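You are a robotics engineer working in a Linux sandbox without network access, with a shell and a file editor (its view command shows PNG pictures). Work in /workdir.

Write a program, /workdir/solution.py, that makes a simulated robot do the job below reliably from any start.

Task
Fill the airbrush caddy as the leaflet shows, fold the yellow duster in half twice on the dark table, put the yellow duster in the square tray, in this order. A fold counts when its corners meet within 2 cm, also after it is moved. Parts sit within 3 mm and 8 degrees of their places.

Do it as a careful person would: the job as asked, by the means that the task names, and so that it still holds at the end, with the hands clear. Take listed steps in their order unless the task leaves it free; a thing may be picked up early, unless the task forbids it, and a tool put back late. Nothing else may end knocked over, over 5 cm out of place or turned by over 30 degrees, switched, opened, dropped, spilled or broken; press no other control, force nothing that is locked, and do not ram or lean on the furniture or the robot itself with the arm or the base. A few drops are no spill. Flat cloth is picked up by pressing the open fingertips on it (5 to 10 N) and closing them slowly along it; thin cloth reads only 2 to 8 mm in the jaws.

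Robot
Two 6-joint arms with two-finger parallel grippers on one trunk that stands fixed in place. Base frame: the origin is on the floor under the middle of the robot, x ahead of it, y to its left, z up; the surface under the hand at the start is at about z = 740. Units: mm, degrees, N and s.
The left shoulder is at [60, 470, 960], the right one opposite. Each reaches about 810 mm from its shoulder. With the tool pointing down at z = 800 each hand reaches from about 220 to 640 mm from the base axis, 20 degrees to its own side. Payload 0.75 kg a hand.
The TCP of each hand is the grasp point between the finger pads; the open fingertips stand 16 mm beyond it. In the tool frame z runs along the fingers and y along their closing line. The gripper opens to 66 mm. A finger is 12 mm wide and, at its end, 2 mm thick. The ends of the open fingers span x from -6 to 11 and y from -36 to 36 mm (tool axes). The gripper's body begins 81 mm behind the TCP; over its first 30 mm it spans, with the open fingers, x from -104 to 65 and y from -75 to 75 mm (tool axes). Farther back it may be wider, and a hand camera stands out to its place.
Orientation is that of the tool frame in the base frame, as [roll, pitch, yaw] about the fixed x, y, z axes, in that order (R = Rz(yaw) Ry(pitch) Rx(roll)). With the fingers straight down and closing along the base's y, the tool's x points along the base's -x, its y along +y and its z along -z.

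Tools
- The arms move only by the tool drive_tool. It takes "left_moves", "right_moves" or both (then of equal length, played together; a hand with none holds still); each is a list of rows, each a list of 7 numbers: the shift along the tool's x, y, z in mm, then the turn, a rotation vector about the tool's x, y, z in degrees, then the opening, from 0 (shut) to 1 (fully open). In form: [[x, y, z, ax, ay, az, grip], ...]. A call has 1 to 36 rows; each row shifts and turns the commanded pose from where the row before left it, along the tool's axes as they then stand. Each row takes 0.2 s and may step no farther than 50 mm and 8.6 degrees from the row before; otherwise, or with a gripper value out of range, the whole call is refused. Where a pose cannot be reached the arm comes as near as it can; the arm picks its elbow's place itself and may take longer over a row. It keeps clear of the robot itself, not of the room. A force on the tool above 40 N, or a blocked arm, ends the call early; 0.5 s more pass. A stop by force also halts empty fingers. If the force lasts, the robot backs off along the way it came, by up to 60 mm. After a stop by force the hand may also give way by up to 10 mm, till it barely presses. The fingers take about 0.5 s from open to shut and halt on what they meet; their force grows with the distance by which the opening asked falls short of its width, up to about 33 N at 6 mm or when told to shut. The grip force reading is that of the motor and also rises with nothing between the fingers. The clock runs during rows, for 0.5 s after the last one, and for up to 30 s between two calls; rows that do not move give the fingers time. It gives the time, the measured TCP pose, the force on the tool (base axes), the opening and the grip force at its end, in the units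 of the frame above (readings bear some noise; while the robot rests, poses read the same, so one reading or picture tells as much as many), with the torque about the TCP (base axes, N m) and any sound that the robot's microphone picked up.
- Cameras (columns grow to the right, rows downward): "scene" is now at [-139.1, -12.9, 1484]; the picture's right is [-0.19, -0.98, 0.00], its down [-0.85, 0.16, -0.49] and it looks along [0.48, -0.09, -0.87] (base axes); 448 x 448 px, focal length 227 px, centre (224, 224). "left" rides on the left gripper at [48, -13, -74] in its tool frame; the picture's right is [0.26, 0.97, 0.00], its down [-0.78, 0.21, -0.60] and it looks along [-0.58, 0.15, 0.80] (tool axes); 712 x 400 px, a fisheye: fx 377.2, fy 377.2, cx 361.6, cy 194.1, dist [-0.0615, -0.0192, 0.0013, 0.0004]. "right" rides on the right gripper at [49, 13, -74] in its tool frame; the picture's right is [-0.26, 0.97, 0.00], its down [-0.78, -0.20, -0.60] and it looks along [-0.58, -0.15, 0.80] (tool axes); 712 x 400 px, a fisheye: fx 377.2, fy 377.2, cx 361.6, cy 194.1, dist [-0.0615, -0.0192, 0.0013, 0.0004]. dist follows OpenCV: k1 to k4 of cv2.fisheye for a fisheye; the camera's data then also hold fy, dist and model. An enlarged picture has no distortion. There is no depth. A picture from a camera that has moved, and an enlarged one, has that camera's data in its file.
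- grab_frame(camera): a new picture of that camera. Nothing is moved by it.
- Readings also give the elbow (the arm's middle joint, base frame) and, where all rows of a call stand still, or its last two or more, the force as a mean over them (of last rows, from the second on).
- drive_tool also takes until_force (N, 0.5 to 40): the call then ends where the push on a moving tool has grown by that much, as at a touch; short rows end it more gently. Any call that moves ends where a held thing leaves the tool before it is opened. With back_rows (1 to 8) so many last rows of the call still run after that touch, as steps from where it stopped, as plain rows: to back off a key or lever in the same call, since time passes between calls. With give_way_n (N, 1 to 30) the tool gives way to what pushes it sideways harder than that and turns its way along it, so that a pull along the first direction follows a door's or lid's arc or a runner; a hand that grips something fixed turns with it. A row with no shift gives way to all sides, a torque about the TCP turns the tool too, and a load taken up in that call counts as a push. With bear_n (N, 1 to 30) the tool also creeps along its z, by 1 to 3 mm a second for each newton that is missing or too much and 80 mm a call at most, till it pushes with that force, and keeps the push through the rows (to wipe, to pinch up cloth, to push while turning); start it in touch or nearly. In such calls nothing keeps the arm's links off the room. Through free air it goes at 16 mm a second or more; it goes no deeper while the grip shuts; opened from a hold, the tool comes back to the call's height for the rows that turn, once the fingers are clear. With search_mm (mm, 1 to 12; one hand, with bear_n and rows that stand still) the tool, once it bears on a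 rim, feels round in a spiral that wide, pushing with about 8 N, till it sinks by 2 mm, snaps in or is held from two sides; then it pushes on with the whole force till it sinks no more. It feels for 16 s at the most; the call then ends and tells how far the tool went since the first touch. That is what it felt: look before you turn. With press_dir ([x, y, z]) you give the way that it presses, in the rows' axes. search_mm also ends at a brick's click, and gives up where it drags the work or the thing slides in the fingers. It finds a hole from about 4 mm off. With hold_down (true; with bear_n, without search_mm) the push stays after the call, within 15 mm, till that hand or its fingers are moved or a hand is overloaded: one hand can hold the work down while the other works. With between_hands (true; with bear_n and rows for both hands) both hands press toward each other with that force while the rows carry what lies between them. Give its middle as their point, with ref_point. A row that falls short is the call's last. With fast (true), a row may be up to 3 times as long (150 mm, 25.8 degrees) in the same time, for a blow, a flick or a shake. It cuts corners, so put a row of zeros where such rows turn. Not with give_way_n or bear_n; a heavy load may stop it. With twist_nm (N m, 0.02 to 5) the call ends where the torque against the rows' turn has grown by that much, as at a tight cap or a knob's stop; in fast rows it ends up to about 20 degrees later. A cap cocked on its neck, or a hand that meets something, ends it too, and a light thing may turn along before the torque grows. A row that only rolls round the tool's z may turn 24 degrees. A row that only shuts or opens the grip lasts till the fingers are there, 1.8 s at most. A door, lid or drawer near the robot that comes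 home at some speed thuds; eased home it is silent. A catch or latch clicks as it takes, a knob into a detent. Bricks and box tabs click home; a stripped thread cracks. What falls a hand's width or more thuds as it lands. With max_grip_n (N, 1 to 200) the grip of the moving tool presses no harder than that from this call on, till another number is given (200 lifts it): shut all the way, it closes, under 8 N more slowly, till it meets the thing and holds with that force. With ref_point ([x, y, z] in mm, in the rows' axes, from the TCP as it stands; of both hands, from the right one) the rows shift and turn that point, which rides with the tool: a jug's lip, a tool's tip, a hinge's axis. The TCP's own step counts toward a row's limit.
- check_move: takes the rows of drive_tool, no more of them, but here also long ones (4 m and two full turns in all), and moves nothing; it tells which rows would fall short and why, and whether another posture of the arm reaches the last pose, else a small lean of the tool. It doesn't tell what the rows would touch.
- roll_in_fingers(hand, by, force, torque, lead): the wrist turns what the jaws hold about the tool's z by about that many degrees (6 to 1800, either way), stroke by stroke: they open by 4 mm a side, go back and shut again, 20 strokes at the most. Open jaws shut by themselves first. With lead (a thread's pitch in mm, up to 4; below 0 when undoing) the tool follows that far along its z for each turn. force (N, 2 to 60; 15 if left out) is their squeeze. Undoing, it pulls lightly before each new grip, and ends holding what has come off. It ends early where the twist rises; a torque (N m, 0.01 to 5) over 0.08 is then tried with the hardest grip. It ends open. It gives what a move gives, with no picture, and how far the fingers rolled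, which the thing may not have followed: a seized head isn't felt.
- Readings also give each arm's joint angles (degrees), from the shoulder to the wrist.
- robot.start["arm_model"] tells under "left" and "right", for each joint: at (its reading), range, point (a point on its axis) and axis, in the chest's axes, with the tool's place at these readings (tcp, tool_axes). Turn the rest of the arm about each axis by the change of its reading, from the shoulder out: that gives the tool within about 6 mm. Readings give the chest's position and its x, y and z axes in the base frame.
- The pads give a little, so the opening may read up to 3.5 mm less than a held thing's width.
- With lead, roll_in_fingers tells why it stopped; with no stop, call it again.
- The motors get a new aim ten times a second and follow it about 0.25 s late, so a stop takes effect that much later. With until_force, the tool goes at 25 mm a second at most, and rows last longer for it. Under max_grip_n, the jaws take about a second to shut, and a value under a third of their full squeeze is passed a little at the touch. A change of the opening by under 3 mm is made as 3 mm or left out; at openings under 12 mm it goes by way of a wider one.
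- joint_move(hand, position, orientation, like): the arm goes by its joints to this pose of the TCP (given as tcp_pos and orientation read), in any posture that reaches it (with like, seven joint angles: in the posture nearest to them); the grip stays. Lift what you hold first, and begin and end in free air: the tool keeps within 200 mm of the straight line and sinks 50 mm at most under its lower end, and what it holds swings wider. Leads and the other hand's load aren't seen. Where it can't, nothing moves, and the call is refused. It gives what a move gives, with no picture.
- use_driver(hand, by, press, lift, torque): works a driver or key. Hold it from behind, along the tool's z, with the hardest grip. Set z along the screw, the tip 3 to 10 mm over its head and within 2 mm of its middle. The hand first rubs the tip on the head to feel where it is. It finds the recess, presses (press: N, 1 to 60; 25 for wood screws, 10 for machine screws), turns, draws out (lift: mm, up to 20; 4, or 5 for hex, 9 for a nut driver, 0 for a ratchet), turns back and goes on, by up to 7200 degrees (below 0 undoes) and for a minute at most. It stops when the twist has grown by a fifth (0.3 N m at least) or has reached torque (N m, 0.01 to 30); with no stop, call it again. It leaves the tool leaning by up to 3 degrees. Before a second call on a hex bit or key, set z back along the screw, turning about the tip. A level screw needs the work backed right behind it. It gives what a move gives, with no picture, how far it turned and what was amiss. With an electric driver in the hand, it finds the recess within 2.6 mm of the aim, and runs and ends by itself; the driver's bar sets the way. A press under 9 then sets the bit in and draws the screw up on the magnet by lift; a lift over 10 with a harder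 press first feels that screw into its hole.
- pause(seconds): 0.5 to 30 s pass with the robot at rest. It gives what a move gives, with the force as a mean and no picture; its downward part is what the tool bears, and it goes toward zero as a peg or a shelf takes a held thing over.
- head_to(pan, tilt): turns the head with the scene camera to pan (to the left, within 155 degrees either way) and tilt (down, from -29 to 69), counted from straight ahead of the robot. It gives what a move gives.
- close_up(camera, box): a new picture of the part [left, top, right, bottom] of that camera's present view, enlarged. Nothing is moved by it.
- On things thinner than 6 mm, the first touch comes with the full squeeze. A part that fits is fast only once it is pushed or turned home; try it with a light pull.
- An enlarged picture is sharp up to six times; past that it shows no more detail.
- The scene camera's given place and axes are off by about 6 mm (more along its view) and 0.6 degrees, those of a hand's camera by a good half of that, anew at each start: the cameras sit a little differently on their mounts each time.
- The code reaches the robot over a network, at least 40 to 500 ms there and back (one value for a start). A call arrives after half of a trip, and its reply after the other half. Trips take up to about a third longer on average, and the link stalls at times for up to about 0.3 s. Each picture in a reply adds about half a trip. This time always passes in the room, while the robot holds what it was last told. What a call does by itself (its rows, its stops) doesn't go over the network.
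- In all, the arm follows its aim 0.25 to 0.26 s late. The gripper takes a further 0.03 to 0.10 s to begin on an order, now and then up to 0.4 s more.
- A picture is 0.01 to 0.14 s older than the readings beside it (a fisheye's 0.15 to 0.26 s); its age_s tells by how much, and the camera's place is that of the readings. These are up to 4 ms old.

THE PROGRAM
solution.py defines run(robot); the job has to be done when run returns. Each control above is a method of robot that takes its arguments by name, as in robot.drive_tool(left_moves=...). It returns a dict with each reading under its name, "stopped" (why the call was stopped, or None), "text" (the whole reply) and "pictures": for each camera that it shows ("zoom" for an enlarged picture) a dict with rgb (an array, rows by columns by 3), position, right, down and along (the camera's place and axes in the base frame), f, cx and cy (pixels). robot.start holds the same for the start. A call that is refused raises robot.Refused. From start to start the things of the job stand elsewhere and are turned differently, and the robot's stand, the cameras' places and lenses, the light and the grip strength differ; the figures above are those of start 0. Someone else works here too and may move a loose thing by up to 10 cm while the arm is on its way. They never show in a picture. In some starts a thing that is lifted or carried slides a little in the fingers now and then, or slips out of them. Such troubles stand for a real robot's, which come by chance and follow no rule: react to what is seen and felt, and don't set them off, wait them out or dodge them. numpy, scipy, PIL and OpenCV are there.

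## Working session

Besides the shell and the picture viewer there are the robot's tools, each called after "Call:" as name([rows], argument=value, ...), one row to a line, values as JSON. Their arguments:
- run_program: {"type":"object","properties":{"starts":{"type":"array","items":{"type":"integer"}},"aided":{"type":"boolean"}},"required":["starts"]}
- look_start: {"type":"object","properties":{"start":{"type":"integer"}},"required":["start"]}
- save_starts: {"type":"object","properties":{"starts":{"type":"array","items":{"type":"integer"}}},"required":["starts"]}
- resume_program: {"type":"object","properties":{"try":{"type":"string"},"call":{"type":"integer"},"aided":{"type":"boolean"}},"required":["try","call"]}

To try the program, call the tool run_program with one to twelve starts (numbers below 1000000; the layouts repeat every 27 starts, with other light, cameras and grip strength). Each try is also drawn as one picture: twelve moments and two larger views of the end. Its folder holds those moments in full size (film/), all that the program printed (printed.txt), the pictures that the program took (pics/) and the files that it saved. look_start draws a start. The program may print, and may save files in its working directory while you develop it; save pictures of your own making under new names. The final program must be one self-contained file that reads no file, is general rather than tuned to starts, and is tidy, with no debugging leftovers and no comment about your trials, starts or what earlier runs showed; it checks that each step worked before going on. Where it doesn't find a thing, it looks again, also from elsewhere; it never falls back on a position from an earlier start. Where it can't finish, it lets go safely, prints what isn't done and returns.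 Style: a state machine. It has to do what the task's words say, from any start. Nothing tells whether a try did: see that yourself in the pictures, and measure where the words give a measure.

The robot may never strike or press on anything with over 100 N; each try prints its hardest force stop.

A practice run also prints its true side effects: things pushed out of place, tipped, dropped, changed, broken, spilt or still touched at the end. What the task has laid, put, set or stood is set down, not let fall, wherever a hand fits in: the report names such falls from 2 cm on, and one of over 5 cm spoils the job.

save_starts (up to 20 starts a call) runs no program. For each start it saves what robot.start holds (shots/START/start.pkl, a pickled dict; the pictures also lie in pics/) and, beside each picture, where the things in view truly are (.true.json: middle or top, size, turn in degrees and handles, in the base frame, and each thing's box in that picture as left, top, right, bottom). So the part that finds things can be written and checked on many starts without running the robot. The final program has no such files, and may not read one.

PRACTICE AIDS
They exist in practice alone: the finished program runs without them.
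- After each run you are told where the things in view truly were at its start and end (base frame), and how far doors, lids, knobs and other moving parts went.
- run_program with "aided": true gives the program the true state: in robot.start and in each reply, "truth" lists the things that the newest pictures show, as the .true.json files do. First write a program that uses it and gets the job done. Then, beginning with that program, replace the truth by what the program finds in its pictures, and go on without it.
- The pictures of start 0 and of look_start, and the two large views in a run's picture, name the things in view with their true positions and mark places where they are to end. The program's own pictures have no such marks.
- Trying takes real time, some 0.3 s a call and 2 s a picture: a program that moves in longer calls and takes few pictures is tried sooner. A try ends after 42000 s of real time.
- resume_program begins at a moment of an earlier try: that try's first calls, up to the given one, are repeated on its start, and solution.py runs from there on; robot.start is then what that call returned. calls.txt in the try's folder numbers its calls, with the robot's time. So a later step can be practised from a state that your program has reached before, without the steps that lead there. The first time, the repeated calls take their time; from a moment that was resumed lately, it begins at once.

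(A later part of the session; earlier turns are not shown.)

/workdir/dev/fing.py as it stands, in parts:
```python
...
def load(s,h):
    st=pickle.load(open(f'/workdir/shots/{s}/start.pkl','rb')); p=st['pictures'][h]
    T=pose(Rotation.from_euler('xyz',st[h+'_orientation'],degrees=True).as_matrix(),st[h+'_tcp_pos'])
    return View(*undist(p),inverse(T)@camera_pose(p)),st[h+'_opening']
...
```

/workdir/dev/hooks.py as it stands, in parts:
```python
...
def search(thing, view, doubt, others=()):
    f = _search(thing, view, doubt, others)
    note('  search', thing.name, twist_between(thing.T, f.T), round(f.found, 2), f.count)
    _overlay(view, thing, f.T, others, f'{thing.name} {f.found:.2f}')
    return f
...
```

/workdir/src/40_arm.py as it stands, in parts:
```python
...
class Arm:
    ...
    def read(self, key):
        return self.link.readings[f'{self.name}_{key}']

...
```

Call:
run_program(starts=[39,66,93,120,147,174,201,228,255,282,309,336], aided=true)

```text
start 39: the program ran to its end; ended at 467 s after 248 calls; force stops 1, the hardest at 40 N; side effects: none; picture: runs/017_start39/film.png
truly, at the start (base frame, mm): airbrush middle [317.0, 280.0, 756.0], turned -90.0 degrees; red paint bottle middle [391.0, 379.0, 781.0], turned 141.0 degrees; yellow paint bottle middle [347.0, 387.0, 781.0], turned -83.0 degrees; blue paint bottle middle [443.0, 371.0, 781.0], turned -36.0 degrees; green paint bottle middle [380.0, 314.0, 781.0], turned -179.0 degrees; cleaner bottle middle [317.0, 162.0, 784.0], turned -107.0 degrees; large colour cup middle [392.0, 258.0, 765.0], turned 36.0 degrees; small colour cup middle [474.0, 15.0, 754.0], turned -45.0 degrees; moisture trap middle [485.0, 67.0, 763.0], turned 167.0 degrees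; brass hose coupler middle [261.0, 223.0, 755.0], turned -148.0 degrees; nozzle pot middle [349.0, 429.0, 764.0], turned -155.0 degrees; yellow duster middle [422.0, -23.0, 741.0], its own corners [[555.0, -160.0, 741.0], [559.0, 101.0, 741.0], [296.0, 108.0, 741.0], [292.0, -153.0, 741.0]], 100% lying open; dark table top [499.0, 0.0, 740.0], turned -90.0 degrees; square tray top [421.0, -295.0, 744.0], turned 90.0 degrees; airbrush project board middle [461.0, 290.0, 745.0], turned -90.0 degrees; airbrush caddy middle [552.0, 290.0, 760.0], turned -90.0 degrees
truly, at the end (base frame, mm): airbrush middle [317.0, 280.0, 756.0], turned -90.0 degrees; red paint bottle middle [391.0, 379.0, 781.0], turned 141.0 degrees; yellow paint bottle middle [347.0, 387.0, 781.0], turned -83.0 degrees; blue paint bottle middle [443.0, 371.0, 781.0], turned -36.0 degrees; green paint bottle middle [380.0, 314.0, 781.0], turned -179.0 degrees; cleaner bottle middle [317.0, 162.0, 784.0], turned -107.0 degrees; large colour cup middle [392.0, 258.0, 765.0], turned 36.0 degrees; small colour cup middle [554.0, 346.0, 772.0], turned -34.0 degrees; moisture trap middle [555.0, 305.0, 781.0], turned -64.0 degrees; brass hose coupler middle [261.0, 223.0, 755.0], turned -148.0 degrees; nozzle pot middle [349.0, 429.0, 764.0], turned -155.0 degrees; yellow duster middle [427.0, -305.0, 752.0], its own corners [[473.0, -217.0, 745.0], [451.0, -209.0, 746.0], [521.0, -346.0, 770.0], [517.0, -296.0, 757.0]], 33% lying open; dark table top [499.0, 0.0, 740.0], turned -90.0 degrees; square tray top [421.0, -295.0, 744.0], turned 90.0 degrees; square tray middle [421.0, -295.0, 751.0], turned -90.0 degrees; airbrush project board middle [461.0, 290.0, 745.0], turned -90.0 degrees

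start 66: the program ran to its end; ended at 497 s after 252 calls; force stops 0; side effects: none; picture: runs/017_start66/film.png
truly, at the start (base frame, mm): airbrush middle [317.0, 280.0, 756.0], turned -90.0 degrees; red paint bottle middle [391.0, 379.0, 781.0], turned 141.0 degrees; yellow paint bottle middle [347.0, 387.0, 781.0], turned -83.0 degrees; blue paint bottle middle [443.0, 371.0, 781.0], turned -36.0 degrees; green paint bottle middle [380.0, 314.0, 781.0], turned -179.0 degrees; cleaner bottle middle [317.0, 162.0, 784.0], turned -107.0 degrees; large colour cup middle [392.0, 258.0, 765.0], turned 36.0 degrees; small colour cup middle [474.0, 15.0, 754.0], turned -45.0 degrees; moisture trap middle [485.0, 67.0, 763.0], turned 167.0 degrees; brass hose coupler middle [261.0, 223.0, 755.0], turned -148.0 degrees; nozzle pot middle [349.0, 429.0, 764.0], turned -155.0 degrees; needle oil bottle middle [526.0, 453.0, 761.0], turned -162.0 degrees; yellow duster middle [422.0, -23.0, 741.0], its own corners [[555.0, -160.0, 741.0], [559.0, 101.0, 741.0], [296.0, 108.0, 741.0], [292.0, -153.0, 741.0]], 100% lying open; dark table top [499.0, 0.0, 740.0], turned -90.0 degrees; square tray top [421.0, -295.0, 744.0], turned 90.0 degrees; airbrush project board middle [461.0, 290.0, 745.0], turned -90.0 degrees
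truly, at the end (base frame, mm): airbrush middle [317.0, 280.0, 756.0], turned -90.0 degrees; red paint bottle middle [391.0, 379.0, 781.0], turned 141.0 degrees; yellow paint bottle middle [347.0, 387.0, 781.0], turned -83.0 degrees; blue paint bottle middle [443.0, 371.0, 781.0], turned -36.0 degrees; green paint bottle middle [380.0, 314.0, 781.0], turned -179.0 degrees; cleaner bottle middle [317.0, 162.0, 784.0], turned -107.0 degrees; large colour cup middle [392.0, 258.0, 765.0], turned 36.0 degrees; small colour cup middle [556.0, 345.0, 772.0], turned -34.0 degrees; moisture trap middle [555.0, 306.0, 781.0], turned -78.0 degrees; brass hose coupler middle [261.0, 223.0, 755.0], turned -148.0 degrees; nozzle pot middle [349.0, 429.0, 764.0], turned -155.0 degrees; needle oil bottle middle [526.0, 453.0, 761.0], turned -162.0 degrees; yellow duster middle [430.0, -289.0, 749.0], its own corners [[350.0, -242.0, 745.0], [366.0, -225.0, 747.0], [393.0, -208.0, 745.0], [371.0, -230.0, 748.0]], 31% lying open; dark table top [499.0, 0.0, 740.0], turned -90.0 degrees; square tray top [421.0, -295.0, 744.0], turned 90.0 degrees; airbrush project board middle [461.0, 290.0, 745.0], turned -90.0 degrees

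start 93: the program ran to its end; ended at 503 s after 236 calls; force stops 0; side effects: none; picture: runs/017_start93/film.png
truly, at the start (base frame, mm): airbrush middle [317.0, 280.0, 756.0], turned -90.0 degrees; red paint bottle middle [391.0, 379.0, 781.0], turned 141.0 degrees; yellow paint bottle middle [347.0, 387.0, 781.0], turned -83.0 degrees; blue paint bottle middle [443.0, 371.0, 781.0], turned -36.0 degrees; green paint bottle middle [380.0, 314.0, 781.0], turned -179.0 degrees; cleaner bottle middle [317.0, 162.0, 784.0], turned -107.0 degrees; large colour cup middle [392.0, 258.0, 765.0], turned 36.0 degrees; small colour cup middle [474.0, 15.0, 754.0], turned -45.0 degrees; moisture trap middle [485.0, 67.0, 763.0], turned 167.0 degrees; brass hose coupler middle [261.0, 223.0, 755.0], turned -148.0 degrees; nozzle pot middle [349.0, 429.0, 764.0], turned -155.0 degrees; needle oil bottle middle [526.0, 453.0, 761.0], turned -162.0 degrees; yellow duster middle [422.0, -23.0, 741.0], its own corners [[555.0, -160.0, 741.0], [559.0, 101.0, 741.0], [296.0, 108.0, 741.0], [292.0, -153.0, 741.0]], 100% lying open; dark table top [499.0, 0.0, 740.0], turned -90.0 degrees; square tray top [421.0, -295.0, 744.0], turned 90.0 degrees; airbrush project board middle [461.0, 290.0, 745.0], turned -90.0 degrees
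truly, at the end (base frame, mm): airbrush middle [317.0, 280.0, 756.0], turned -90.0 degrees; red paint bottle middle [391.0, 379.0, 781.0], turned 141.0 degrees; yellow paint bottle middle [347.0, 387.0, 781.0], turned -83.0 degrees; blue paint bottle middle [443.0, 371.0, 781.0], turned -36.0 degrees; green paint bottle middle [380.0, 314.0, 781.0], turned -179.0 degrees; cleaner bottle middle [317.0, 162.0, 784.0], turned -107.0 degrees; large colour cup middle [392.0, 258.0, 765.0], turned 36.0 degrees; small colour cup middle [554.0, 346.0, 772.0], turned -36.0 degrees; moisture trap middle [555.0, 305.0, 781.0], turned -76.0 degrees; brass hose coupler middle [261.0, 223.0, 755.0], turned -148.0 degrees; nozzle pot middle [349.0, 429.0, 764.0], turned -155.0 degrees; needle oil bottle middle [526.0, 453.0, 761.0], turned -162.0 degrees; yellow duster middle [370.0, -7.0, 745.0], its own corners [[446.0, 48.0, 744.0], [436.0, 45.0, 741.0], [462.0, -7.0, 741.0], [432.0, 56.0, 743.0]], 31% lying open; dark table top [499.0, 0.0, 740.0], turned -90.0 degrees; square tray top [421.0, -295.0, 744.0], turned 90.0 degrees; square tray middle [421.0, -295.0, 751.0], turned -90.0 degrees

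start 120: the program ran to its end; ended at 501 s after 251 calls; force stops 0; side effects: none; picture: runs/017_start120/film.png
truly, at the start (base frame, mm): airbrush middle [317.0, 280.0, 756.0], turned -90.0 degrees; red paint bottle middle [391.0, 379.0, 781.0], turned 141.0 degrees; yellow paint bottle middle [347.0, 387.0, 781.0], turned -83.0 degrees; blue paint bottle middle [443.0, 371.0, 781.0], turned -36.0 degrees; green paint bottle middle [380.0, 314.0, 781.0], turned -179.0 degrees; cleaner bottle middle [317.0, 162.0, 784.0], turned -107.0 degrees; large colour cup middle [392.0, 258.0, 765.0], turned 36.0 degrees; small colour cup middle [474.0, 15.0, 754.0], turned -45.0 degrees; moisture trap middle [485.0, 67.0, 763.0], turned 167.0 degrees; brass hose coupler middle [261.0, 223.0, 755.0], turned -148.0 degrees; nozzle pot middle [349.0, 429.0, 764.0], turned -155.0 degrees; needle oil bottle middle [526.0, 453.0, 761.0], turned -162.0 degrees; yellow duster middle [422.0, -23.0, 741.0], its own corners [[555.0, -160.0, 741.0], [559.0, 101.0, 741.0], [296.0, 108.0, 741.0], [292.0, -153.0, 741.0]], 100% lying open; dark table top [499.0, 0.0, 740.0], turned -90.0 degrees; square tray top [421.0, -295.0, 744.0], turned 90.0 degrees; airbrush project board middle [461.0, 290.0, 745.0], turned -90.0 degrees
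truly, at the end (base frame, mm): airbrush middle [317.0, 280.0, 756.0], turned -90.0 degrees; red paint bottle middle [391.0, 379.0, 781.0], turned 141.0 degrees; yellow paint bottle middle [347.0, 387.0, 781.0], turned -83.0 degrees; blue paint bottle middle [443.0, 371.0, 781.0], turned -36.0 degrees; green paint bottle middle [380.0, 314.0, 781.0], turned -179.0 degrees; cleaner bottle middle [317.0, 162.0, 784.0], turned -107.0 degrees; large colour cup middle [392.0, 258.0, 765.0], turned 36.0 degrees; small colour cup middle [554.0, 346.0, 772.0], turned -35.0 degrees; moisture trap middle [554.0, 306.0, 781.0], turned -74.0 degrees; brass hose coupler middle [261.0, 223.0, 755.0], turned -148.0 degrees; nozzle pot middle [349.0, 429.0, 764.0], turned -155.0 degrees; needle oil bottle middle [526.0, 453.0, 761.0], turned -162.0 degrees; yellow duster middle [417.0, -306.0, 750.0], its own corners [[337.0, -247.0, 746.0], [370.0, -260.0, 745.0], [365.0, -244.0, 745.0], [342.0, -246.0, 745.0]], 27% lying open; dark table top [499.0, 0.0, 740.0], turned -90.0 degrees; square tray top [421.0, -295.0, 744.0], turned 90.0 degrees; square tray middle [421.0, -295.0, 751.0], turned -90.0 degrees

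start 147: the program ran to its end; ended at 385 s after 194 calls; force stops 1, the hardest at 57 N; side effects: duster is still touched; picture: runs/017_start147/film.png
truly, at the start (base frame, mm): airbrush middle [317.0, 280.0, 756.0], turned -90.0 degrees; red paint bottle middle [391.0, 379.0, 781.0], turned 141.0 degrees; yellow paint bottle middle [347.0, 387.0, 781.0], turned -83.0 degrees; blue paint bottle middle [443.0, 371.0, 781.0], turned -36.0 degrees; green paint bottle middle [380.0, 314.0, 781.0], turned -179.0 degrees; cleaner bottle middle [317.0, 162.0, 784.0], turned -107.0 degrees; large colour cup middle [392.0, 258.0, 765.0], turned 36.0 degrees; small colour cup middle [474.0, 15.0, 754.0], turned -45.0 degrees; moisture trap middle [485.0, 67.0, 763.0], turned 167.0 degrees; brass hose coupler middle [261.0, 223.0, 755.0], turned -148.0 degrees; nozzle pot middle [349.0, 429.0, 764.0], turned -155.0 degrees; needle oil bottle middle [526.0, 453.0, 761.0], turned -162.0 degrees; yellow duster middle [422.0, -23.0, 741.0], its own corners [[555.0, -160.0, 741.0], [559.0, 101.0, 741.0], [296.0, 108.0, 741.0], [292.0, -153.0, 741.0]], 100% lying open; dark table top [499.0, 0.0, 740.0], turned -90.0 degrees; square tray top [421.0, -295.0, 744.0], turned 90.0 degrees; airbrush project board middle [461.0, 290.0, 745.0], turned -90.0 degrees
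truly, at the end (base frame, mm): airbrush middle [317.0, 280.0, 756.0], turned -90.0 degrees; red paint bottle middle [391.0, 379.0, 781.0], turned 141.0 degrees; yellow paint bottle middle [347.0, 387.0, 781.0], turned -83.0 degrees; blue paint bottle middle [443.0, 371.0, 781.0], turned -36.0 degrees; green paint bottle middle [380.0, 314.0, 781.0], turned -179.0 degrees; cleaner bottle middle [317.0, 162.0, 784.0], turned -107.0 degrees; large colour cup middle [392.0, 258.0, 765.0], turned 36.0 degrees; small colour cup middle [555.0, 345.0, 772.0], turned -29.0 degrees; moisture trap middle [554.0, 305.0, 781.0], turned -74.0 degrees; brass hose coupler middle [261.0, 223.0, 755.0], turned -148.0 degrees; nozzle pot middle [349.0, 429.0, 764.0], turned -155.0 degrees; needle oil bottle middle [526.0, 453.0, 761.0], turned -162.0 degrees; yellow duster middle [358.0, 5.0, 741.0], its own corners [[491.0, 77.0, 743.0], [232.0, 72.0, 740.0], [231.0, 46.0, 721.0], [481.0, 71.0, 741.0]], 53% lying open; dark table top [499.0, 0.0, 740.0], turned -90.0 degrees; square tray top [421.0, -295.0, 744.0], turned 90.0 degrees; caddy leaflet middle [641.0, -89.0, 885.0], turned -90.0 degrees

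start 174: the program ran to its end; ended at 492 s after 235 calls; force stops 0; side effects: none; picture: runs/017_start174/film.png
truly, at the start (base frame, mm): airbrush middle [317.0, 280.0, 756.0], turned -90.0 degrees; red paint bottle middle [391.0, 379.0, 781.0], turned 141.0 degrees; yellow paint bottle middle [347.0, 387.0, 781.0], turned -83.0 degrees; blue paint bottle middle [443.0, 371.0, 781.0], turned -36.0 degrees; green paint bottle middle [380.0, 314.0, 781.0], turned -179.0 degrees; cleaner bottle middle [317.0, 162.0, 784.0], turned -107.0 degrees; large colour cup middle [392.0, 258.0, 765.0], turned 36.0 degrees; small colour cup middle [474.0, 15.0, 754.0], turned -45.0 degrees; moisture trap middle [485.0, 67.0, 763.0], turned 167.0 degrees; brass hose coupler middle [261.0, 223.0, 755.0], turned -148.0 degrees; nozzle pot middle [349.0, 429.0, 764.0], turned -155.0 degrees; needle oil bottle middle [527.0, 453.0, 761.0], turned -162.0 degrees; yellow duster middle [422.0, -24.0, 741.0], its own corners [[555.0, -160.0, 741.0], [559.0, 100.0, 741.0], [296.0, 107.0, 741.0], [292.0, -153.0, 741.0]], 100% lying open; dark table top [500.0, 0.0, 740.0], turned -90.0 degrees; square tray top [421.0, -295.0, 744.0], turned 90.0 degrees; caddy leaflet middle [641.0, -89.0, 885.0], turned -90.0 degrees
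truly, at the end (base frame, mm): airbrush middle [317.0, 280.0, 756.0], turned -90.0 degrees; red paint bottle middle [391.0, 379.0, 781.0], turned 141.0 degrees; yellow paint bottle middle [347.0, 387.0, 781.0], turned -83.0 degrees; blue paint bottle middle [443.0, 371.0, 781.0], turned -36.0 degrees; green paint bottle middle [380.0, 314.0, 781.0], turned -179.0 degrees; cleaner bottle middle [317.0, 162.0, 784.0], turned -107.0 degrees; large colour cup middle [379.0, 191.0, 765.0], turned 36.0 degrees; small colour cup middle [555.0, 346.0, 772.0], turned -33.0 degrees; moisture trap middle [555.0, 305.0, 781.0], turned -82.0 degrees; brass hose coupler middle [261.0, 223.0, 755.0], turned -148.0 degrees; nozzle pot middle [349.0, 429.0, 764.0], turned -155.0 degrees; needle oil bottle middle [527.0, 453.0, 761.0], turned -162.0 degrees; yellow duster middle [426.0, -294.0, 753.0], its own corners [[482.0, -226.0, 756.0], [472.0, -249.0, 745.0], [500.0, -253.0, 747.0], [486.0, -248.0, 760.0]], 26% lying open; dark table top [500.0, 0.0, 740.0], turned -90.0 degrees; square tray top [421.0, -295.0, 744.0], turned 90.0 degrees; square tray middle [421.0, -295.0, 751.0], turned -90.0 degrees

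start 201: the program ran to its end; ended at 629 s after 263 calls; force stops 0; side effects: none; picture: runs/017_start201/film.png
truly, at the start (base frame, mm): airbrush middle [317.0, 280.0, 756.0], turned -90.0 degrees; red paint bottle middle [391.0, 379.0, 781.0], turned 141.0 degrees; yellow paint bottle middle [347.0, 387.0, 781.0], turned -83.0 degrees; blue paint bottle middle [443.0, 371.0, 781.0], turned -36.0 degrees; green paint bottle middle [380.0, 314.0, 781.0], turned -179.0 degrees; cleaner bottle middle [317.0, 162.0, 784.0], turned -107.0 degrees; large colour cup middle [392.0, 258.0, 765.0], turned 36.0 degrees; small colour cup middle [474.0, 15.0, 754.0], turned -45.0 degrees; moisture trap middle [485.0, 67.0, 763.0], turned 167.0 degrees; brass hose coupler middle [261.0, 223.0, 755.0], turned -148.0 degrees; nozzle pot middle [349.0, 429.0, 764.0], turned -155.0 degrees; needle oil bottle middle [527.0, 453.0, 761.0], turned -162.0 degrees; yellow duster middle [422.0, -24.0, 741.0], its own corners [[555.0, -160.0, 741.0], [559.0, 100.0, 741.0], [296.0, 107.0, 741.0], [292.0, -153.0, 741.0]], 100% lying open; dark table top [500.0, 0.0, 740.0], turned -90.0 degrees; square tray top [421.0, -295.0, 744.0], turned 90.0 degrees; airbrush project board middle [461.0, 290.0, 745.0], turned -90.0 degrees
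truly, at the end (base frame, mm): airbrush middle [317.0, 280.0, 756.0], turned -90.0 degrees; red paint bottle middle [391.0, 379.0, 781.0], turned 141.0 degrees; yellow paint bottle middle [347.0, 387.0, 781.0], turned -83.0 degrees; blue paint bottle middle [443.0, 371.0, 781.0], turned -36.0 degrees; green paint bottle middle [380.0, 314.0, 781.0], turned -179.0 degrees; cleaner bottle middle [317.0, 162.0, 784.0], turned -107.0 degrees; large colour cup middle [392.0, 258.0, 765.0], turned 36.0 degrees; small colour cup middle [556.0, 344.0, 772.0], turned -34.0 degrees; moisture trap middle [555.0, 305.0, 781.0], turned -53.0 degrees; brass hose coupler middle [261.0, 223.0, 755.0], turned -148.0 degrees; nozzle pot middle [349.0, 429.0, 764.0], turned -155.0 degrees; needle oil bottle middle [527.0, 453.0, 761.0], turned -162.0 degrees; yellow duster middle [421.0, -308.0, 750.0], its own corners [[366.0, -233.0, 745.0], [343.0, -271.0, 745.0], [382.0, -229.0, 745.0], [351.0, -253.0, 746.0]], 29% lying open; dark table top [500.0, 0.0, 740.0], turned -90.0 degrees; square tray top [421.0, -295.0, 744.0], turned 90.0 degrees; square tray middle [421.0, -295.0, 751.0], turned -90.0 degrees

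start 228: the program ran to its end; ended at 475 s after 213 calls; force stops 0; side effects: duster is still touched; picture: runs/017_start228/film.png
truly, at the start (base frame, mm): airbrush middle [317.0, 280.0, 756.0], turned -90.0 degrees; red paint bottle middle [391.0, 379.0, 781.0], turned 141.0 degrees; yellow paint bottle middle [347.0, 387.0, 781.0], turned -83.0 degrees; blue paint bottle middle [443.0, 371.0, 781.0], turned -36.0 degrees; green paint bottle middle [380.0, 314.0, 781.0], turned -179.0 degrees; cleaner bottle middle [317.0, 162.0, 784.0], turned -107.0 degrees; large colour cup middle [392.0, 258.0, 765.0], turned 36.0 degrees; small colour cup middle [474.0, 15.0, 754.0], turned -45.0 degrees; moisture trap middle [485.0, 67.0, 763.0], turned 167.0 degrees; brass hose coupler middle [261.0, 223.0, 755.0], turned -148.0 degrees; nozzle pot middle [349.0, 429.0, 764.0], turned -155.0 degrees; needle oil bottle middle [527.0, 453.0, 761.0], turned -162.0 degrees; yellow duster middle [422.0, -24.0, 741.0], its own corners [[555.0, -160.0, 741.0], [559.0, 100.0, 741.0], [296.0, 107.0, 741.0], [292.0, -153.0, 741.0]], 100% lying open; dark table top [500.0, 0.0, 740.0], turned -90.0 degrees; square tray top [421.0, -295.0, 744.0], turned 90.0 degrees; airbrush project board middle [461.0, 290.0, 745.0], turned -90.0 degrees
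truly, at the end (base frame, mm): airbrush middle [317.0, 280.0, 756.0], turned -90.0 degrees; red paint bottle middle [391.0, 379.0, 781.0], turned 141.0 degrees; yellow paint bottle middle [347.0, 387.0, 781.0], turned -83.0 degrees; blue paint bottle middle [443.0, 371.0, 781.0], turned -36.0 degrees; green paint bottle middle [380.0, 314.0, 781.0], turned -179.0 degrees; cleaner bottle middle [317.0, 162.0, 784.0], turned -107.0 degrees; large colour cup middle [392.0, 258.0, 765.0], turned 36.0 degrees; small colour cup middle [556.0, 345.0, 772.0], turned -34.0 degrees; moisture trap middle [554.0, 305.0, 781.0], turned -82.0 degrees; brass hose coupler middle [261.0, 223.0, 755.0], turned -148.0 degrees; nozzle pot middle [349.0, 429.0, 764.0], turned -155.0 degrees; needle oil bottle middle [527.0, 453.0, 761.0], turned -162.0 degrees; yellow duster middle [409.0, -32.0, 755.0], its own corners [[532.0, -10.0, 741.0], [310.0, 44.0, 741.0], [308.0, 33.0, 741.0], [527.0, -18.0, 741.0]], 38% lying open; dark table top [500.0, 0.0, 740.0], turned -90.0 degrees; square tray top [421.0, -295.0, 744.0], turned 90.0 degrees; caddy leaflet middle [641.0, -89.0, 885.0], turned -90.0 degrees

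start 255: the program ran to its end; ended at 483 s after 254 calls; force stops 1, the hardest at 40 N; side effects: none; picture: runs/017_start255/film.png
truly, at the start (base frame, mm): airbrush middle [317.0, 280.0, 756.0], turned -90.0 degrees; red paint bottle middle [391.0, 379.0, 781.0], turned 141.0 degrees; yellow paint bottle middle [347.0, 387.0, 781.0], turned -83.0 degrees; blue paint bottle middle [443.0, 371.0, 781.0], turned -36.0 degrees; green paint bottle middle [380.0, 314.0, 781.0], turned -179.0 degrees; cleaner bottle middle [317.0, 162.0, 784.0], turned -107.0 degrees; large colour cup middle [392.0, 258.0, 765.0], turned 36.0 degrees; small colour cup middle [474.0, 15.0, 754.0], turned -45.0 degrees; moisture trap middle [485.0, 67.0, 763.0], turned 167.0 degrees; brass hose coupler middle [261.0, 223.0, 755.0], turned -148.0 degrees; nozzle pot middle [349.0, 429.0, 764.0], turned -155.0 degrees; needle oil bottle middle [526.0, 453.0, 761.0], turned -162.0 degrees; yellow duster middle [422.0, -23.0, 741.0], its own corners [[555.0, -160.0, 741.0], [559.0, 101.0, 741.0], [296.0, 108.0, 741.0], [292.0, -153.0, 741.0]], 100% lying open; dark table top [499.0, 0.0, 740.0], turned -90.0 degrees; square tray top [421.0, -295.0, 744.0], turned 90.0 degrees; airbrush project board middle [461.0, 290.0, 745.0], turned -90.0 degrees
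truly, at the end (base frame, mm): airbrush middle [317.0, 280.0, 756.0], turned -90.0 degrees; red paint bottle middle [391.0, 379.0, 781.0], turned 141.0 degrees; yellow paint bottle middle [347.0, 387.0, 781.0], turned -83.0 degrees; blue paint bottle middle [443.0, 371.0, 781.0], turned -36.0 degrees; green paint bottle middle [380.0, 314.0, 781.0], turned -179.0 degrees; cleaner bottle middle [317.0, 162.0, 784.0], turned -107.0 degrees; large colour cup middle [392.0, 258.0, 765.0], turned 36.0 degrees; small colour cup middle [555.0, 346.0, 772.0], turned -35.0 degrees; moisture trap middle [555.0, 305.0, 781.0], turned -82.0 degrees; brass hose coupler middle [261.0, 223.0, 755.0], turned -148.0 degrees; nozzle pot middle [349.0, 429.0, 764.0], turned -155.0 degrees; needle oil bottle middle [526.0, 453.0, 761.0], turned -162.0 degrees; yellow duster middle [416.0, -292.0, 749.0], its own corners [[347.0, -232.0, 749.0], [344.0, -244.0, 745.0], [366.0, -217.0, 745.0], [359.0, -229.0, 748.0]], 29% lying open; dark table top [499.0, 0.0, 740.0], turned -90.0 degrees; square tray top [421.0, -295.0, 744.0], turned 90.0 degrees; square tray middle [421.0, -295.0, 751.0], turned -90.0 degrees

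start 282: the program ran to its end; ended at 637 s after 280 calls; force stops 0; side effects: none; picture: runs/017_start282/film.png
truly, at the start (base frame, mm): airbrush middle [317.0, 280.0, 756.0], turned -90.0 degrees; red paint bottle middle [391.0, 379.0, 781.0], turned 141.0 degrees; yellow paint bottle middle [347.0, 387.0, 781.0], turned -83.0 degrees; blue paint bottle middle [443.0, 371.0, 781.0], turned -36.0 degrees; green paint bottle middle [380.0, 314.0, 781.0], turned -179.0 degrees; cleaner bottle middle [317.0, 162.0, 784.0], turned -107.0 degrees; large colour cup middle [392.0, 258.0, 765.0], turned 36.0 degrees; small colour cup middle [474.0, 15.0, 754.0], turned -45.0 degrees; moisture trap middle [485.0, 67.0, 763.0], turned 167.0 degrees; brass hose coupler middle [261.0, 223.0, 755.0], turned -148.0 degrees; nozzle pot middle [349.0, 429.0, 764.0], turned -155.0 degrees; needle oil bottle middle [527.0, 453.0, 761.0], turned -162.0 degrees; yellow duster middle [422.0, -24.0, 741.0], its own corners [[555.0, -160.0, 741.0], [559.0, 100.0, 741.0], [296.0, 107.0, 741.0], [292.0, -153.0, 741.0]], 100% lying open; dark table top [500.0, 0.0, 740.0], turned -90.0 degrees; square tray top [421.0, -295.0, 744.0], turned 90.0 degrees; airbrush project board middle [461.0, 290.0, 745.0], turned -90.0 degrees
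truly, at the end (base frame, mm): airbrush middle [317.0, 280.0, 756.0], turned -90.0 degrees; red paint bottle middle [391.0, 379.0, 781.0], turned 141.0 degrees; yellow paint bottle middle [347.0, 387.0, 781.0], turned -83.0 degrees; blue paint bottle middle [443.0, 371.0, 781.0], turned -36.0 degrees; green paint bottle middle [380.0, 314.0, 781.0], turned -179.0 degrees; cleaner bottle middle [317.0, 162.0, 784.0], turned -107.0 degrees; large colour cup middle [358.0, 177.0, 765.0], turned 38.0 degrees; small colour cup middle [555.0, 345.0, 772.0], turned -37.0 degrees; moisture trap middle [556.0, 306.0, 781.0], turned -71.0 degrees; brass hose coupler middle [261.0, 223.0, 755.0], turned -148.0 degrees; nozzle pot middle [349.0, 429.0, 764.0], turned -155.0 degrees; needle oil bottle middle [527.0, 453.0, 761.0], turned -162.0 degrees; yellow duster middle [412.0, -301.0, 754.0], its own corners [[463.0, -226.0, 745.0], [451.0, -243.0, 745.0], [496.0, -263.0, 745.0], [475.0, -242.0, 745.0]], 26% lying open; dark table top [500.0, 0.0, 740.0], turned -90.0 degrees; square tray top [421.0, -295.0, 744.0], turned 90.0 degrees; square tray middle [421.0, -295.0, 751.0], turned -90.0 degrees

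start 309: the program ran to its end; ended at 486 s after 236 calls; force stops 0; side effects: none; picture: runs/017_start309/film.png
truly, at the start (base frame, mm): airbrush middle [317.0, 280.0, 756.0], turned -90.0 degrees; red paint bottle middle [391.0, 379.0, 781.0], turned 141.0 degrees; yellow paint bottle middle [347.0, 387.0, 781.0], turned -83.0 degrees; blue paint bottle middle [443.0, 371.0, 781.0], turned -36.0 degrees; green paint bottle middle [380.0, 314.0, 781.0], turned -179.0 degrees; cleaner bottle middle [317.0, 162.0, 784.0], turned -107.0 degrees; large colour cup middle [392.0, 258.0, 765.0], turned 36.0 degrees; small colour cup middle [474.0, 15.0, 754.0], turned -45.0 degrees; moisture trap middle [485.0, 67.0, 763.0], turned 167.0 degrees; brass hose coupler middle [261.0, 223.0, 755.0], turned -148.0 degrees; nozzle pot middle [349.0, 429.0, 764.0], turned -155.0 degrees; needle oil bottle middle [527.0, 453.0, 761.0], turned -162.0 degrees; yellow duster middle [422.0, -24.0, 741.0], its own corners [[555.0, -160.0, 741.0], [559.0, 100.0, 741.0], [296.0, 107.0, 741.0], [292.0, -153.0, 741.0]], 100% lying open; dark table top [500.0, 0.0, 740.0], turned -90.0 degrees; square tray top [421.0, -295.0, 744.0], turned 90.0 degrees; caddy leaflet middle [641.0, -89.0, 885.0], turned -90.0 degrees
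truly, at the end (base frame, mm): airbrush middle [317.0, 280.0, 756.0], turned -90.0 degrees; red paint bottle middle [391.0, 379.0, 781.0], turned 141.0 degrees; yellow paint bottle middle [347.0, 387.0, 781.0], turned -83.0 degrees; blue paint bottle middle [443.0, 371.0, 781.0], turned -36.0 degrees; green paint bottle middle [380.0, 314.0, 781.0], turned -179.0 degrees; cleaner bottle middle [317.0, 162.0, 784.0], turned -107.0 degrees; large colour cup middle [392.0, 258.0, 765.0], turned 36.0 degrees; small colour cup middle [555.0, 346.0, 772.0], turned -35.0 degrees; moisture trap middle [556.0, 305.0, 781.0], turned -63.0 degrees; brass hose coupler middle [261.0, 223.0, 755.0], turned -148.0 degrees; nozzle pot middle [349.0, 429.0, 764.0], turned -155.0 degrees; needle oil bottle middle [527.0, 453.0, 761.0], turned -162.0 degrees; yellow duster middle [309.0, -11.0, 745.0], its own corners [[370.0, 65.0, 743.0], [345.0, 64.0, 741.0], [368.0, 45.0, 741.0], [369.0, 56.0, 742.0]], 27% lying open; dark table top [500.0, 0.0, 740.0], turned -90.0 degrees; square tray top [421.0, -295.0, 744.0], turned 90.0 degrees; square tray middle [421.0, -295.0, 751.0], turned -90.0 degrees

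start 336: the program ran to its end; ended at 563 s after 251 calls; force stops 0; side effects: none; picture: runs/017_start336/film.png
truly, at the start (base frame, mm): airbrush middle [317.0, 280.0, 756.0], turned -90.0 degrees; red paint bottle middle [391.0, 379.0, 781.0], turned 141.0 degrees; yellow paint bottle middle [347.0, 387.0, 781.0], turned -83.0 degrees; blue paint bottle middle [443.0, 371.0, 781.0], turned -36.0 degrees; green paint bottle middle [380.0, 314.0, 781.0], turned -179.0 degrees; cleaner bottle middle [317.0, 162.0, 784.0], turned -107.0 degrees; large colour cup middle [392.0, 258.0, 765.0], turned 36.0 degrees; small colour cup middle [474.0, 15.0, 754.0], turned -45.0 degrees; moisture trap middle [485.0, 67.0, 763.0], turned 167.0 degrees; brass hose coupler middle [261.0, 223.0, 755.0], turned -148.0 degrees; nozzle pot middle [349.0, 429.0, 764.0], turned -155.0 degrees; needle oil bottle middle [526.0, 453.0, 761.0], turned -162.0 degrees; yellow duster middle [422.0, -23.0, 741.0], its own corners [[555.0, -160.0, 741.0], [559.0, 101.0, 741.0], [296.0, 108.0, 741.0], [292.0, -153.0, 741.0]], 100% lying open; dark table top [499.0, 0.0, 740.0], turned -90.0 degrees; square tray top [421.0, -295.0, 744.0], turned 90.0 degrees; airbrush project board middle [461.0, 290.0, 745.0], turned -90.0 degrees
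truly, at the end (base frame, mm): airbrush middle [317.0, 280.0, 756.0], turned -90.0 degrees; red paint bottle middle [391.0, 379.0, 781.0], turned 141.0 degrees; yellow paint bottle middle [347.0, 387.0, 781.0], turned -83.0 degrees; blue paint bottle middle [443.0, 371.0, 781.0], turned -36.0 degrees; green paint bottle middle [380.0, 314.0, 781.0], turned -179.0 degrees; cleaner bottle middle [317.0, 162.0, 784.0], turned -107.0 degrees; large colour cup middle [385.0, 194.0, 765.0], turned 39.0 degrees; small colour cup middle [555.0, 346.0, 772.0], turned -30.0 degrees; moisture trap middle [554.0, 305.0, 781.0], turned -83.0 degrees; brass hose coupler middle [261.0, 223.0, 755.0], turned -148.0 degrees; nozzle pot middle [349.0, 429.0, 764.0], turned -155.0 degrees; needle oil bottle middle [526.0, 453.0, 761.0], turned -162.0 degrees; yellow duster middle [399.0, -290.0, 752.0], its own corners [[457.0, -219.0, 749.0], [420.0, -208.0, 747.0], [453.0, -229.0, 745.0], [455.0, -221.0, 747.0]], 26% lying open; dark table top [499.0, 0.0, 740.0], turned -90.0 degrees; square tray top [421.0, -295.0, 744.0], turned 90.0 degrees; square tray middle [421.0, -295.0, 751.0], turned -90.0 degrees
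```

```bash
cd /workdir; sort -k2 -n /tmp/mem.log | tail -2; tail -1 /tmp/mem.log; grep WALL runs/017_start66/notes.txt; cat > dev/pt.py <<'E'
import pickle,sys,glob,numpy as np
for d in sorted(glob.glob(f'/workdir/runs/{sys.argv[1]}_start*'),key=lambda s:int(s.split('start')[1])):
    try: f=open(d+'/pt.pkl','rb')
    except: continue
    while True:
        try: t=pickle.load(f)
        except EOFError: break
        a=t['ahead']; b,c,g=t['before'],t['after'],t['again']; out=[]
        for h,(fa,ne) in enumerate(((1,2),(0,3))):
            gf=(c[fa]-b[fa])@a; gn=-(c[ne]-b[ne])@a; e=(t['at'][h]-c[fa])@a-(c[ne]-t['at'][h])@a
            out.append(f"off{t['off'][h]:5.1f} len{(b[ne]-b[fa])@a:4.0f} g {gf:3.0f} {gn:3.0f} e{e:4.0f} jaw{t['jaws'][h]:4.1f}")
        print(d.split('start')[1].rjust(3),t['opening'],t['mode'][:4],f"{t['force']:3.1f}",' | '.join(out))
E
python dev/pt.py 017
```

```text
17:14:11 1950 0.26 1.30 1.08 2/176 5155 25
17:07:26 1963 9.17 3.35 1.27 11/174 5070 25
18:16:29 393 0.45 0.13 0.11 1/127 6149 1
[0 0s] WALL start 17:05:47
[84 165s] WALL cloth 17:17:18
[163 305s] WALL tested 17:34:52
[195 376s] WALL half 17:43:11
[225 449s] WALL quarter 17:51:52
[252 495s] WALL end 17:57:37
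 39 36 step 2.0 off  0.0 len 263 g  18  13 e   1 jaw 2.1 | off  0.0 len 263 g  16  19 e   8 jaw 2.1
 39 40 fast 2.0 off  3.5 len 260 g  18  10 e   2 jaw 2.2 | off  7.0 len 259 g  18  10 e  10 jaw 2.4
 39 44 fast 3.5 off -7.0 len 258 g  26  15 e -14 jaw 1.9 | off -7.0 len 260 g  21  23 e  -5 jaw 2.1
 39 32 limi 3.5 off  3.5 len 258 g  18  12 e   4 jaw 1.9 | off  7.0 len 249 g  19   2 e   6 jaw 1.9
 66 40 step 3.5 off  7.0 len 263 g  28  19 e  14 jaw 1.9 | off -3.5 len 263 g  14  20 e  10 jaw 2.3
 66 44 fast 3.5 off -7.0 len 252 g  66   2 e -41 jaw 2.1 | off -3.5 len 255 g  32  13 e  -7 jaw 2.5
 66 32 step 1.0 off  0.0 len 232 g  21  -5 e -30 jaw 2.7 | off  3.5 len 258 g  39  15 e -13 jaw 2.1
 66 36 fast 1.0 off  0.0 len 236 g  13   8 e -11 jaw 2.3 | off -7.0 len 240 g  -2  14 e   6 jaw 2.5
 93 44 step 1.0 off  3.5 len 263 g  23  16 e  14 jaw 9.0 | off -7.0 len 263 g  15  16 e -13 jaw 2.0
 93 32 fast 1.0 off -3.5 len 258 g  13  11 e  -2 jaw 2.0 | off -3.5 len 258 g  22   6 e -14 jaw 2.7
 93 36 movi 2.0 off -3.5 len 258 g  13  14 e   0 jaw 2.0 | off  3.5 len 260 g  28  17 e  -4 jaw 2.3
 93 40 step 2.0 off  7.0 len 258 g  15  10 e  22 jaw 2.0 | off  0.0 len 254 g  24  22 e   3 jaw 2.3
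120 32 movi 2.0 off  3.5 len 263 g  18  13 e   4 jaw 2.0 | off  7.0 len 263 g  22  11 e  11 jaw 2.0
120 36 step 2.0 off  7.0 len 256 g  16  21 e  21 jaw 2.0 | off  0.0 len 227 g  30  -3 e -23 jaw 2.3
120 40 fast 3.5 off  7.0 len 233 g  25  17 e  10 jaw 2.0 | off  7.0 len 239 g  11   9 e  24 jaw 2.3
120 44 limi 3.5 off  7.0 len 194 g  24   9 e   8 jaw 2.0 | off -7.0 len 248 g  20  20 e -10 jaw 2.6
147 36 movi 3.5 off  3.5 len 263 g  13  19 e  22 jaw 1.9 | off  3.5 len 263 g  21  16 e   9 jaw 1.9
147 40 step 3.5 off -7.0 len 248 g  -6  -6 e  -8 jaw 0.0 | off  3.5 len 257 g  33  14 e  -2 jaw 1.9
147 44 step 1.0 off  0.0 len 251 g  17  19 e   8 jaw 2.1 | off  0.0 len 254 g  24  16 e  -6 jaw 2.5
147 32 fast 1.0 off  0.0 len 245 g  19  11 e   6 jaw 2.3 | off -3.5 len 249 g   7  14 e  11 jaw 1.9
174 40 movi 1.0 off  0.0 len 263 g  14  16 e   4 jaw 2.0 | off  0.0 len 263 g  17  15 e   9 jaw 1.6
174 44 step 1.0 off  0.0 len 260 g  18   9 e   2 jaw 2.0 | off  0.0 len 258 g  23  20 e  -2 jaw 2.0
174 32 movi 2.0 off  7.0 len 258 g  22  12 e   6 jaw 2.0 | off  0.0 len 256 g  14  10 e   8 jaw 2.0
174 36 step 2.0 off  0.0 len 251 g  13   8 e  -1 jaw 2.3 | off  0.0 len 259 g  12  17 e  11 jaw 2.0
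201 44 movi 2.0 off  7.0 len 263 g  15  15 e  22 jaw 2.2 | off  0.0 len 263 g  16  14 e  12 jaw 1.9
201 32 step 2.0 off  3.5 len 260 g  25  20 e  10 jaw 1.9 | off  7.0 len 259 g  15  11 e  11 jaw 2.1
201 36 limi 3.5 off  0.0 len 253 g  18   6 e  -2 jaw 1.9 | off  3.5 len 260 g  18   9 e  12 jaw 1.9
201 40 movi 3.5 off  7.0 len 254 g  55 -13 e -19 jaw 2.2 | off -3.5 len 256 g  33  14 e  -1 jaw 3.2
228 32 limi 3.5 off  3.5 len 263 g  22   8 e   4 jaw 1.9 | off -3.5 len 263 g  30  11 e -20 jaw 2.1
228 36 movi 3.5 off -3.5 len 262 g  13  13 e   2 jaw 2.1 | off  7.0 len 244 g  28  13 e   8 jaw 2.7
228 40 step 1.0 off -3.5 len 261 g  12  13 e   1 jaw 1.9 | off -3.5 len 246 g  16  21 e  -3 jaw 2.2
228 44 fast 1.0 off  0.0 len 261 g  16  25 e  14 jaw 1.9 | off  3.5 len 250 g  33  26 e   7 jaw 2.1
255 36 limi 1.0 off  0.0 len 263 g  19   9 e   1 jaw 2.1 | off  7.0 len 263 g  22   8 e   9 jaw 2.3
255 40 movi 1.0 off  7.0 len 260 g  19  19 e  12 jaw 2.1 | off -3.5 len 259 g  20  20 e  -3 jaw 2.3
255 44 movi 2.0 off -7.0 len 249 g  20  27 e  -1 jaw 2.1 | off  0.0 len 259 g  26  14 e  -6 jaw 2.0
255 32 step 2.0 off  3.5 len 253 g  17   6 e   1 jaw 2.2 | off  3.5 len 258 g  14  17 e  10 jaw 2.1
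282 40 limi 2.0 off  3.5 len 263 g  23   8 e   5 jaw 2.2 | off  7.0 len 263 g  22   6 e  14 jaw 2.2
282 44 movi 2.0 off -3.5 len 257 g  26  26 e   5 jaw 2.1 | off -3.5 len 258 g  34  21 e -16 jaw 2.2
282 32 limi 3.5 off  3.5 len 222 g  18   4 e  -0 jaw 1.9 | off  3.5 len 257 g  13  26 e  32 jaw 2.1
282 36 movi 3.5 off  0.0 len 236 g  44 -13 e -20 jaw 2.2 | off -7.0 len 258 g  17  16 e   3 jaw 2.2
309 44 limi 3.5 off -7.0 len 263 g  27   7 e -25 jaw 2.0 | off -7.0 len 263 g  19  13 e -11 jaw 2.2
309 32 movi 3.5 off  3.5 len 248 g  30 -12 e  -4 jaw 1.8 | off  0.0 len 254 g  41   6 e  -9 jaw 2.0
309 36 fast 1.0 off  0.0 len 257 g  24  13 e  -5 jaw 2.0 | off  0.0 len 236 g  24   2 e -13 jaw 7.8
309 40 limi 1.0 off  3.5 len 254 g  17  -1 e  -6 jaw 2.0 | off -7.0 len 234 g  24  25 e  -5 jaw 2.6
336 32 fast 1.0 off  0.0 len 263 g  23  23 e  15 jaw 2.1 | off -3.5 len 263 g  32  21 e -14 jaw 1.6
336 36 limi 1.0 off  7.0 len 256 g  16  12 e   8 jaw 2.1 | off  7.0 len 228 g  18  -5 e  -2 jaw 2.3
336 40 movi 2.0 off -7.0 len 257 g  14  11 e -23 jaw 2.1 | off -3.5 len 237 g  12  12 e  -4 jaw 6.0
336 44 step 2.0 off -3.5 len 253 g  20  17 e -16 jaw 2.1 | off -3.5 len 247 g  25  12 e  -7 jaw 2.6
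```

```bash
cd /workdir; cat > dev/cs.py <<'E'
import sys,glob,re,numpy as np
tags=sys.argv[2].split(',')
for d in sorted(glob.glob(f'/workdir/runs/{sys.argv[1]}_start*'),key=lambda s:int(s.split('start')[1])):
    L=open(d+'/notes.txt').read().split('\n'); print('==',d.split('start')[1],L[0][9:] if ' P ' in L[0] else '')
    for l in L:
        m=re.search(r'TRUTH (.*?) (\[\[.*\]\]).*pairs (\S+) (\S+) all (\S+)',l)
        if m and m[1] in tags:
            c=np.array(eval(m[2])); print('  ',m[1].ljust(8),c[0,:2],*[f"({x},{y}{','+str(z) if abs(z)>7 else ''})" for x,y,z in c[1:]-c[0]],f"{float(m[3]):.0f} {float(m[4]):.0f} ALL {float(m[5]):.0f}")
        elif 'STOPPED' in l and 'held' not in l or 'Trouble' in l or 'Error' in l: print('  ',l[:110])
E
python dev/cs.py 017 half,quarter,stowed
```

```text
== 39 {'opening2': 40}
   half     [534  60] (-260,12) (-267,-10) (-9,-5) 10 23 ALL 267
   quarter  [417  72] (-12,-15) (37,-177) (48,-92) 104 169 ALL 181
   [227 440s] STOPPED stopped in row 7 (right hand): the force on the tool passed its limit at 40 N (the readings
   stowed   [ 473 -217] (-22,8) (48,-129,25) (44,-79,12) 91 156 ALL 156
== 66 {'opening2': 48, 'stow': 'mid'}
   half     [494  65] (-257,-27) (-266,-48) (-9,-9) 13 23 ALL 270
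   quarter  [371  66] (-2,-9) (24,-34) (0,-13) 13 36 ALL 42
   stowed   [ 350 -242] (16,17) (43,34) (21,12) 24 32 ALL 55
== 93 {'opening2': 56, 'stow': 'hung', 'carry': 140, 'inset': 30}
   half     [561  18] (-252,64) (-276,43) (-17,21) 27 32 ALL 279
   quarter  [446  48] (-10,-3) (16,-55) (-14,8) 16 58 ALL 70
       raise Trouble('the hands do not reach the duster')
   <run_path>.Trouble: the hands do not reach the duster
== 120 {'opening2': 40, 'seed': 25, 'stow': 'mid', 'carry': 75, 'spread': 10}
   half     [528  49] (-259,-18) (-261,-17) (-6,7) 9 3 ALL 262
   quarter  [358  67] (-18,-59) (11,-33) (3,-6) 7 39 ALL 62
   stowed   [ 337 -247] (33,-13) (28,3) (5,1) 5 17 ALL 35
== 147 {'opening2': 48, 'seed': 25, 'carry': 75, 'inset': 30}
   [194 385s] STOPPED stopped in row 3 (right hand): the force on the tool passed its limit at 57 N (the readings
       raise Trouble(f'the move was stopped: {stopped}')
   <run_path>.Trouble: the move was stopped: stopped in row 3 (right hand): the force on the tool passed its limi
== 174 {'opening2': 40, 'inset2': 18, 'inset_c': 20, 'stow': 'hung', 'carry': 140, 'plough3': 0, 'pace': 0.2}
   half     [534  59] (-259,-11) (-265,-33) (-7,-9) 12 23 ALL 267
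   quarter  [424  54] (-14,19) (12,-7) (-3,-10) 10 37 ALL 37
   stowed   [ 482 -226] (-10,-23,-11) (18,-27,-9) (4,-22) 23 28 ALL 34
== 201 {'opening2': 48, 'inset2': 18, 'inset_c': 24, 'stow': 'mid', 'plough3': 0, 'spread2': 10}
   half     [513  50] (-261,8) (-286,-21) (-35,24) 42 38 ALL 287
   quarter  [397  49] (-56,18) (-3,-12) (-33,17) 37 61 ALL 61
   stowed   [ 366 -233] (-23,-38) (16,4) (-15,-20) 25 57 ALL 57
== 228 {'opening2': 40, 'seed': 45, 'inset2': 20, 'spread': 0, 'opening': 40}
   half     [554  28] (-257,42) (-262,30) (-10,-29) 31 13 ALL 264
       raise Trouble('the pinch is empty')
   <run_path>.Trouble: the pinch is empty
== 255 {'opening2': 44, 'force': 3.5, 'stow': 'mid', 'opening3': 50, 'opening': 36}
   half     [523  56] (-260,-4) (-265,-23) (-5,-6) 8 20 ALL 266
   quarter  [413  52] (-28,8) (-1,-12) (0,-10) 10 34 ALL 34
   [232 450s] STOPPED stopped in row 8 (right hand): the force on the tool passed its limit at 40 N (the readings
   stowed   [ 347 -232] (-3,-12) (19,15) (12,3) 12 35 ALL 35
== 282 {'opening2': 44, 'force': 1, 'stow': 'hung', 'carry': 140, 'opening3': 50, 'inset': 50}
   half     [516  36] (-259,11) (-264,2) (-10,-6) 12 10 ALL 264
   quarter  [369  55] (-12,-4) (22,-26) (0,-8) 8 40 ALL 40
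   stowed   [ 463 -226] (-12,-17) (33,-37) (12,-16) 20 49 ALL 50
== 309 {'opening2': 36, 'seed': 25, 'inset_c': 20, 'stow': 'mid', 'opening3': 36, 'pace': 0.55}
   half     [487  71] (-259,-24) (-261,-39,-12) (-7,-5) 9 18 ALL 264
   quarter  [369  65] (-24,-1) (-1,-20) (0,-9) 9 30 ALL 30
       raise Trouble('the pinch is empty')
   <run_path>.Trouble: the pinch is empty
== 336 {'opening2': 62, 'inset2': 22, 'spread2': 10, 'carry': 75, 'opening3': 50, 'spread': 10}
   half     [530  56] (-259,-16) (-260,-10) (-2,-8) 8 9 ALL 260
   quarter  [416  58] (-27,-13) (-6,-27) (-3,-10) 10 25 ALL 30
   stowed   [ 457 -219] (-37,11) (-4,-10) (-2,-2) 3 39 ALL 39
```

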